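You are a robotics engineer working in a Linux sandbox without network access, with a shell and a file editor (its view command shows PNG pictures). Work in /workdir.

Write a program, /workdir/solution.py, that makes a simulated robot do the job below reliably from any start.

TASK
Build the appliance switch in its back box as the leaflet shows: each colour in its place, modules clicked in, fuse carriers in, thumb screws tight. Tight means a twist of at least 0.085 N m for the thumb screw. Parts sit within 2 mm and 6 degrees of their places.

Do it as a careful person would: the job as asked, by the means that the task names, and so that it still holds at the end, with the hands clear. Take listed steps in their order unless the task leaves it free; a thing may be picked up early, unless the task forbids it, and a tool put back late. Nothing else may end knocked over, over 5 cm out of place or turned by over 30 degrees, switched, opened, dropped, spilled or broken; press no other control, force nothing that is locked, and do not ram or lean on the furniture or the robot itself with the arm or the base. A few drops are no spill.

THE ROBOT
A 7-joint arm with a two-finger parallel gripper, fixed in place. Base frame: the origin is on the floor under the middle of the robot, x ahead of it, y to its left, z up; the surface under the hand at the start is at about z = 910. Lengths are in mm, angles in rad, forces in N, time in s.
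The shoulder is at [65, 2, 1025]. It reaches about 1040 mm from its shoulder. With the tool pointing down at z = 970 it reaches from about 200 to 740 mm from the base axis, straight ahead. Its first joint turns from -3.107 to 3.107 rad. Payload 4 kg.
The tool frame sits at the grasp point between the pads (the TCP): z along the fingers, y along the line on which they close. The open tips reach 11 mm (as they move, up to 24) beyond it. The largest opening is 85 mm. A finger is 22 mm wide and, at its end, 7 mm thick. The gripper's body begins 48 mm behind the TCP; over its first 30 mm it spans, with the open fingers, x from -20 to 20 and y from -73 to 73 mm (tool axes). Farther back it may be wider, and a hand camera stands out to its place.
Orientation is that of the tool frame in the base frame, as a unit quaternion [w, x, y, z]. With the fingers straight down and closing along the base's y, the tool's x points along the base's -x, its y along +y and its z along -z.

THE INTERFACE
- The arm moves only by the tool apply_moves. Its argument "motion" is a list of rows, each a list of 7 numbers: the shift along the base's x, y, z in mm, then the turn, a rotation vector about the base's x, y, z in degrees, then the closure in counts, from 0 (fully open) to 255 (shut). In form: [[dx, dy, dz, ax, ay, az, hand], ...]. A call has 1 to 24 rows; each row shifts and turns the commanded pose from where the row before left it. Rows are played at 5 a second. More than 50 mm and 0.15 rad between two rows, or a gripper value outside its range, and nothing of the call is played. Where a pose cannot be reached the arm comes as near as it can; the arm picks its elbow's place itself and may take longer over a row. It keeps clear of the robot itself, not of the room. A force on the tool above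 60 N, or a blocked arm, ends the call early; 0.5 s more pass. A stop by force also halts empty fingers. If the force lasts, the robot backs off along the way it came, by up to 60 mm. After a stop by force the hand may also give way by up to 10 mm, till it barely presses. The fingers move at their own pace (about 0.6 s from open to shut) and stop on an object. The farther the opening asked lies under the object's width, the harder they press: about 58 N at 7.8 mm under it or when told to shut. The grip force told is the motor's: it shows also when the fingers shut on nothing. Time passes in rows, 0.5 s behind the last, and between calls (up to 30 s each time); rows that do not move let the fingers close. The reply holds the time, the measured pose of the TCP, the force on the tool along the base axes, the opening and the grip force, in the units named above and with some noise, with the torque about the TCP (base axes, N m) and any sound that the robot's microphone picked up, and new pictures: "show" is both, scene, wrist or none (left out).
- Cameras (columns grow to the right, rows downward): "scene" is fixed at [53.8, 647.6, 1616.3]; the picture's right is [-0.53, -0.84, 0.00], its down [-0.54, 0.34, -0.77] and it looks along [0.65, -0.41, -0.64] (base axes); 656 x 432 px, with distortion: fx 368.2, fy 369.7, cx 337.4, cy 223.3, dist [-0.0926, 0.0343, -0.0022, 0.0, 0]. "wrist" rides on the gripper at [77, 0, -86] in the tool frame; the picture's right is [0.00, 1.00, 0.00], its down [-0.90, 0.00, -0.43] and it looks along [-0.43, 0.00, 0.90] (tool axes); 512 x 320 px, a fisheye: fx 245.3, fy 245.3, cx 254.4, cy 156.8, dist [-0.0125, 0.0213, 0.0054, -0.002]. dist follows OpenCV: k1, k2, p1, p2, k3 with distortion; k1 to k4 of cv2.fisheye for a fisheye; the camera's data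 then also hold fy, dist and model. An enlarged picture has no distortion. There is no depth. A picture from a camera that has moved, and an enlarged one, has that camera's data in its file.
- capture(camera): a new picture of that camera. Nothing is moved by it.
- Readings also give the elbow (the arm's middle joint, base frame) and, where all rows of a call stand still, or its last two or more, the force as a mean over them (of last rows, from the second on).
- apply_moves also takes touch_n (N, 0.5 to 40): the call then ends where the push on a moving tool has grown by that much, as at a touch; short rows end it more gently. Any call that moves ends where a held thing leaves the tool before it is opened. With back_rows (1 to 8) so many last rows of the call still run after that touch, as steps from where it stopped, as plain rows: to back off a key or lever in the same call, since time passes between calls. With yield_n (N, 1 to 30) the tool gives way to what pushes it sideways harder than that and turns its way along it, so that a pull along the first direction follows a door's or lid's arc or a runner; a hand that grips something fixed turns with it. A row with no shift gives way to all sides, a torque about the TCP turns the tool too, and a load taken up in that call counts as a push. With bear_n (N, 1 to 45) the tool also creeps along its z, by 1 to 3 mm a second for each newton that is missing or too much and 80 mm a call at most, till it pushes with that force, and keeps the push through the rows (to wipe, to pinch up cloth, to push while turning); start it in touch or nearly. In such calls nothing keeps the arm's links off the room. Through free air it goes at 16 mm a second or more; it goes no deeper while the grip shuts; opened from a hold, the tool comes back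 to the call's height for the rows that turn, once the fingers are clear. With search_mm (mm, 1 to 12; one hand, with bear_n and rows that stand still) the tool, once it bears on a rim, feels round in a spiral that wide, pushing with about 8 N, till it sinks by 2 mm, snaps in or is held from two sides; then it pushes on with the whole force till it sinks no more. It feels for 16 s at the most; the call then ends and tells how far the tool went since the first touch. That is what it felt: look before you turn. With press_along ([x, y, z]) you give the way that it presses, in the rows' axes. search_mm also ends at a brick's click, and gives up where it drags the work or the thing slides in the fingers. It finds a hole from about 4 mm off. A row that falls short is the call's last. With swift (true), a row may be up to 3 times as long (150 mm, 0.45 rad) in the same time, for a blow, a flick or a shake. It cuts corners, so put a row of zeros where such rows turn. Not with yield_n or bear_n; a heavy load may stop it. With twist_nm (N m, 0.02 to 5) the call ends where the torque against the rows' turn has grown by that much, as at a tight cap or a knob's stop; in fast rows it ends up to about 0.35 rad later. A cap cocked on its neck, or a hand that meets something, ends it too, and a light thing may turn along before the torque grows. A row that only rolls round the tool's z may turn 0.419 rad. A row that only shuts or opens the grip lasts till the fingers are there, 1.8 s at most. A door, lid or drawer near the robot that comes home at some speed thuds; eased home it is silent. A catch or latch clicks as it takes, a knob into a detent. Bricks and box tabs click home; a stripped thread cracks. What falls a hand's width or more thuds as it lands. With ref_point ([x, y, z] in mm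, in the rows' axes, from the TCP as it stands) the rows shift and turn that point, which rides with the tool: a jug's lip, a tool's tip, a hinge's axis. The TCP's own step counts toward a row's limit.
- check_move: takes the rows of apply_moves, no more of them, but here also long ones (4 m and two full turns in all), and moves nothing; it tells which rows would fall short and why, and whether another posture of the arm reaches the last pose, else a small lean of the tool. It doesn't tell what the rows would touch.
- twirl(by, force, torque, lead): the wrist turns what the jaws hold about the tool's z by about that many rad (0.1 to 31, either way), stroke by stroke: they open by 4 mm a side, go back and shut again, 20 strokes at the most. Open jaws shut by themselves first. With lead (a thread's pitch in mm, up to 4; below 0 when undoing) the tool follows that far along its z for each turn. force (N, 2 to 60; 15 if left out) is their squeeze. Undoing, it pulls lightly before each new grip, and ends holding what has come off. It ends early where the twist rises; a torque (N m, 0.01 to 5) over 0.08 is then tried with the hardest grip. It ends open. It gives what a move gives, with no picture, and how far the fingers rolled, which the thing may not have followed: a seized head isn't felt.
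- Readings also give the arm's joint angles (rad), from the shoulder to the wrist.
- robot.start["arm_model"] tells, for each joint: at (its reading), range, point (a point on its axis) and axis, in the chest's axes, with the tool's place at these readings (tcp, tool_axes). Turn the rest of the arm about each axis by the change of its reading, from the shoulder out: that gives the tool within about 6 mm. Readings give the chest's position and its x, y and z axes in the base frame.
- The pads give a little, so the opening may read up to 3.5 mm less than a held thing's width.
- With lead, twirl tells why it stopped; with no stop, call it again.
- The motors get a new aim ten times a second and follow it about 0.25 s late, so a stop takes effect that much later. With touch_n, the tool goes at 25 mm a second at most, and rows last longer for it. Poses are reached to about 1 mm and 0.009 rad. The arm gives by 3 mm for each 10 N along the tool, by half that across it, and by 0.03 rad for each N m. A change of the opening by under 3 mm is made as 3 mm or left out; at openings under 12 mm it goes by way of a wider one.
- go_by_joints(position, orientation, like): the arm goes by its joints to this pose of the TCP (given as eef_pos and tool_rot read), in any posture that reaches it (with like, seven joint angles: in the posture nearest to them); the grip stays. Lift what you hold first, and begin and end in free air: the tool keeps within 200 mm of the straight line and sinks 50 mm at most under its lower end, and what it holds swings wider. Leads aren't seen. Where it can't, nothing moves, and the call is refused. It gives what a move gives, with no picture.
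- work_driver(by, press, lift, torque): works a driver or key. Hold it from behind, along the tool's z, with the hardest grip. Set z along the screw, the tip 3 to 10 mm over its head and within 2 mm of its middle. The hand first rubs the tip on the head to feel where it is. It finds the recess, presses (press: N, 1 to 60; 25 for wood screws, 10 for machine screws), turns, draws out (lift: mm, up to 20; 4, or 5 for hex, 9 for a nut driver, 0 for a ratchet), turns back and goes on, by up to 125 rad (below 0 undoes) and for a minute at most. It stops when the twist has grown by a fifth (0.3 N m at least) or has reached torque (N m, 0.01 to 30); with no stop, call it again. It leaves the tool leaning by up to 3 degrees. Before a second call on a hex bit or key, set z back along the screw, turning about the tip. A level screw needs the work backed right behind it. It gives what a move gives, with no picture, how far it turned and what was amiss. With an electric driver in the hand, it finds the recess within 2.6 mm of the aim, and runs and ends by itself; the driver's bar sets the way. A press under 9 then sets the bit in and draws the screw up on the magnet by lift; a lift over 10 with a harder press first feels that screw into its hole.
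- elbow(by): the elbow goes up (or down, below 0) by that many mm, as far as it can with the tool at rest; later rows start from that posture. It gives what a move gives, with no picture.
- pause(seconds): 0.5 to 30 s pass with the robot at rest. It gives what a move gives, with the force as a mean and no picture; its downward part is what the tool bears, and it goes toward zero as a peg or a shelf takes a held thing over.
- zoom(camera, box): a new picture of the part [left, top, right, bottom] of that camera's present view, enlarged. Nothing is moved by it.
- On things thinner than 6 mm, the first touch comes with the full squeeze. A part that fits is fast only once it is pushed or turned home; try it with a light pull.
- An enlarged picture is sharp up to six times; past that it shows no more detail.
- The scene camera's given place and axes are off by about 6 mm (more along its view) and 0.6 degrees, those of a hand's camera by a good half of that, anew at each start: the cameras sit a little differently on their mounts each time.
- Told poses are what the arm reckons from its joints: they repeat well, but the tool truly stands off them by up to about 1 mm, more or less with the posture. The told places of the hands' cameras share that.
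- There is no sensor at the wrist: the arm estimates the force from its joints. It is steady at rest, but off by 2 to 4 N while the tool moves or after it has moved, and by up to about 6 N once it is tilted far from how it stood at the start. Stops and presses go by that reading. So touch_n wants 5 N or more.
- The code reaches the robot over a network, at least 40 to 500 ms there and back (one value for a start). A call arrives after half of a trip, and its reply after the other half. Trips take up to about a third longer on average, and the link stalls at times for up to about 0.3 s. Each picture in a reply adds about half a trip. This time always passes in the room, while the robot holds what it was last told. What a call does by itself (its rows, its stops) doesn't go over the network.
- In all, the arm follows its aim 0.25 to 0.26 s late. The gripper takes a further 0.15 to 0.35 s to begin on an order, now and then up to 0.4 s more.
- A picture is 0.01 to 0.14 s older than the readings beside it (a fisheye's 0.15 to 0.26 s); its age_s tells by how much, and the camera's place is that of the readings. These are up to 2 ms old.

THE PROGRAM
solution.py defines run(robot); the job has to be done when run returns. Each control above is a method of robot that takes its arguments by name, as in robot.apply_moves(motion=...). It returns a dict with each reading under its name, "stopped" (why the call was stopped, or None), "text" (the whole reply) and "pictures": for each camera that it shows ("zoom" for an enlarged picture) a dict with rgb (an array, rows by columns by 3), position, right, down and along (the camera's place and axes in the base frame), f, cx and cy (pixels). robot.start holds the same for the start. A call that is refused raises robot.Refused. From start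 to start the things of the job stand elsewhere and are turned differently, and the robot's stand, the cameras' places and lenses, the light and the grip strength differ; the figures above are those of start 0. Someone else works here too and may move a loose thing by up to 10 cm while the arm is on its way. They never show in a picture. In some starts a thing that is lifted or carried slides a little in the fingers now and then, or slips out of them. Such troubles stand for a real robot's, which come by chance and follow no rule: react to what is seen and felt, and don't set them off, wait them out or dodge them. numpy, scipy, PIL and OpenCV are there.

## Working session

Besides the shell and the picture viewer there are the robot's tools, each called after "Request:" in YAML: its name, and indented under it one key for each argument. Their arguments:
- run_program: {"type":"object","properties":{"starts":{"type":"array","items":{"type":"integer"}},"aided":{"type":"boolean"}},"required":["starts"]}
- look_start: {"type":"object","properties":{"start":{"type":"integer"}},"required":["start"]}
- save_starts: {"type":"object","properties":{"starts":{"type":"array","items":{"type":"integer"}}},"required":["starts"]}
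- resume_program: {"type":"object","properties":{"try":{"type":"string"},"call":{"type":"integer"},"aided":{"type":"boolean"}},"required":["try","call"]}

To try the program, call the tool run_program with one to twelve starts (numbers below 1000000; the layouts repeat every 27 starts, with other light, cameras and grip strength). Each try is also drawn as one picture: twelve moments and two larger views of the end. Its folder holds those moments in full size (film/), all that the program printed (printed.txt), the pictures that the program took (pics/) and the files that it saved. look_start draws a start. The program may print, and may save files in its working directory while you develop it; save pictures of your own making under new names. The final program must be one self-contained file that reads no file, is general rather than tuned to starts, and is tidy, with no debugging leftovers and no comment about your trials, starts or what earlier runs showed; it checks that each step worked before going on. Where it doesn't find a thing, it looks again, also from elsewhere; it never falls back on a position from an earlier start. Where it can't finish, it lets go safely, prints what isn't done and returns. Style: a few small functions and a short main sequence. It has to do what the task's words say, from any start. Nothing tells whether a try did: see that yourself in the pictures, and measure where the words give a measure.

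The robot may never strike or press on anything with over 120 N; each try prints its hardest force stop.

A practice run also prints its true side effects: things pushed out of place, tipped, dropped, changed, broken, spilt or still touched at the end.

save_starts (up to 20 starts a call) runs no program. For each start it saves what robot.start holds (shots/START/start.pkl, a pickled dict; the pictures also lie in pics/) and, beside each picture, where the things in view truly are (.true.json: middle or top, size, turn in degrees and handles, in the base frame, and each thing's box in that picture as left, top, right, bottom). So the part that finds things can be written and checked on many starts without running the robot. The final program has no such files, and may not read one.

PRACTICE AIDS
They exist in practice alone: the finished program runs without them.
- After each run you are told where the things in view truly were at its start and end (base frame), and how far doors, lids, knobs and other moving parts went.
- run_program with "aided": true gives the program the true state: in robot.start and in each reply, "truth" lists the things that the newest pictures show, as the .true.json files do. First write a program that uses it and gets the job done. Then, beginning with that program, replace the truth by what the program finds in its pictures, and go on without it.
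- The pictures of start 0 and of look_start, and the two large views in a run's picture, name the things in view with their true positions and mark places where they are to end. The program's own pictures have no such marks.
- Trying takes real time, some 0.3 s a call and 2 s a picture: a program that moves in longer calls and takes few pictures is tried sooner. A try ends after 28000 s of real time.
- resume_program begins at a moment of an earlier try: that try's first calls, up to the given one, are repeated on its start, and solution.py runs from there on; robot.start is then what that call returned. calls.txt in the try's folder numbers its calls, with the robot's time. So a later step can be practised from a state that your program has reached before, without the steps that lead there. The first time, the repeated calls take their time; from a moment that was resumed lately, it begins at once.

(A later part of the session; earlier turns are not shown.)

View /workdir/v/end33.png

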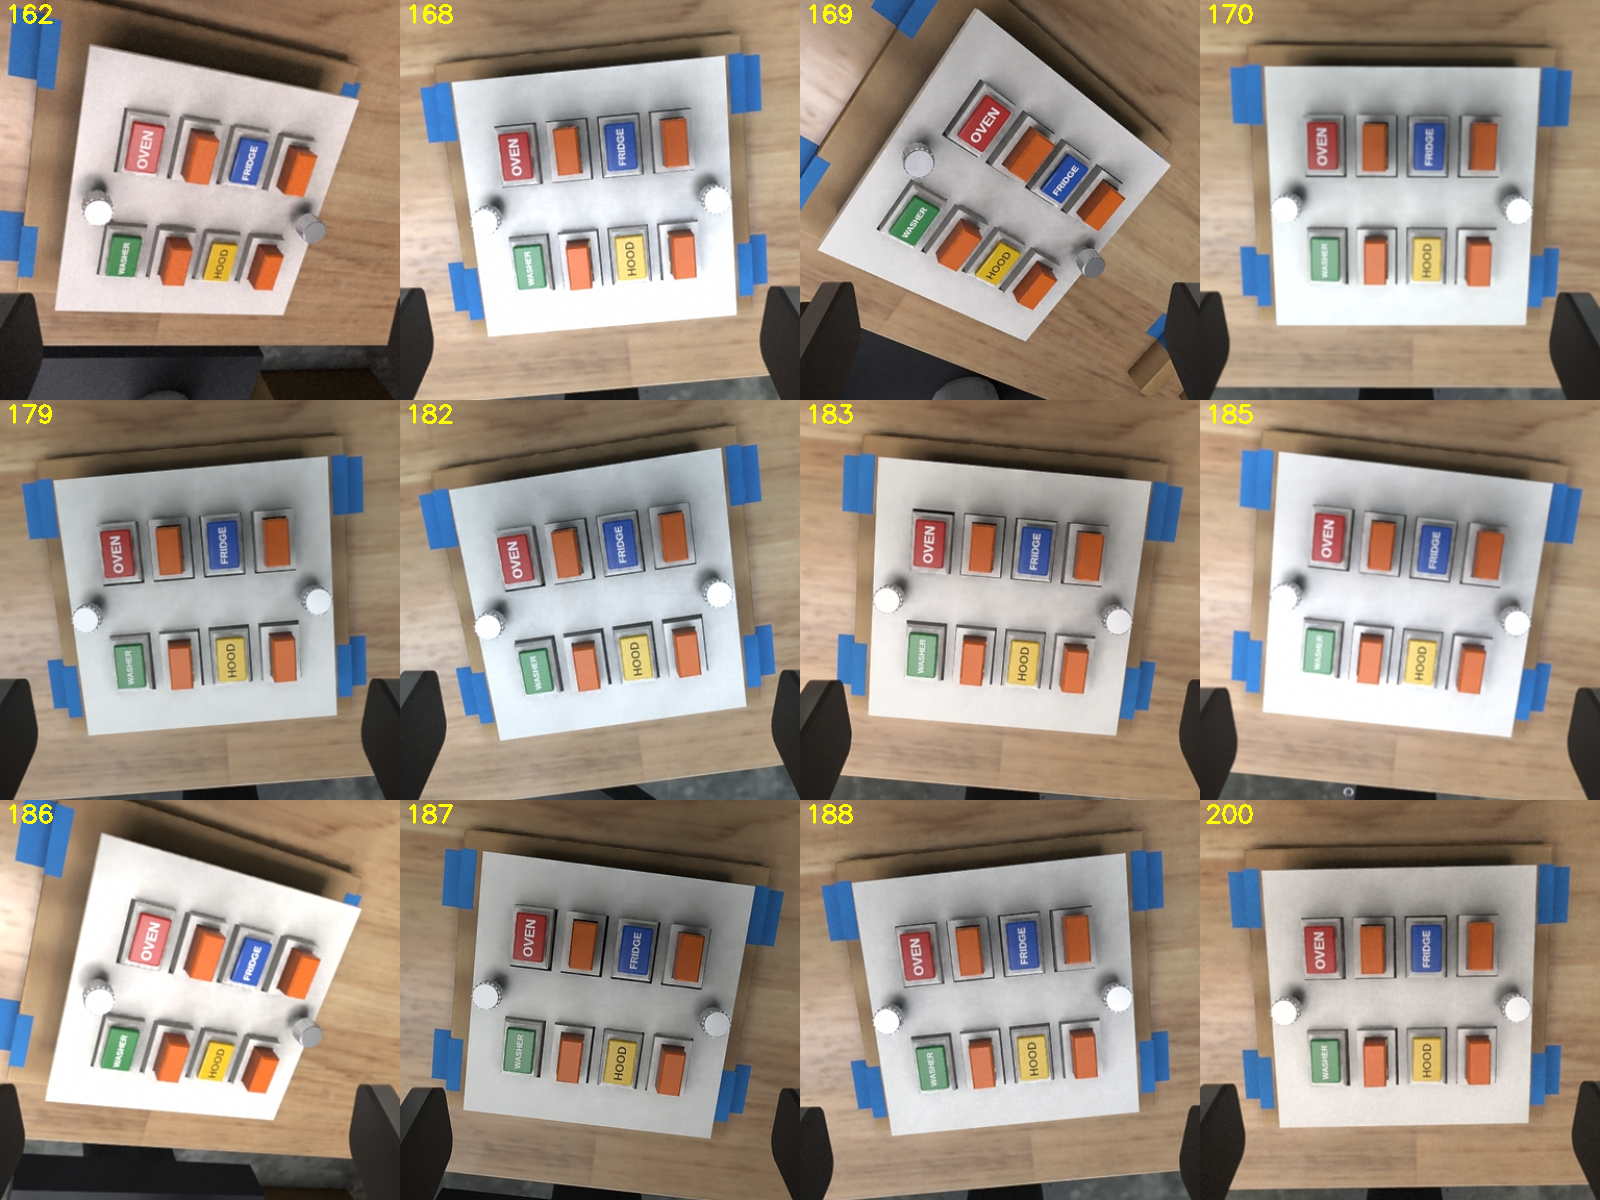

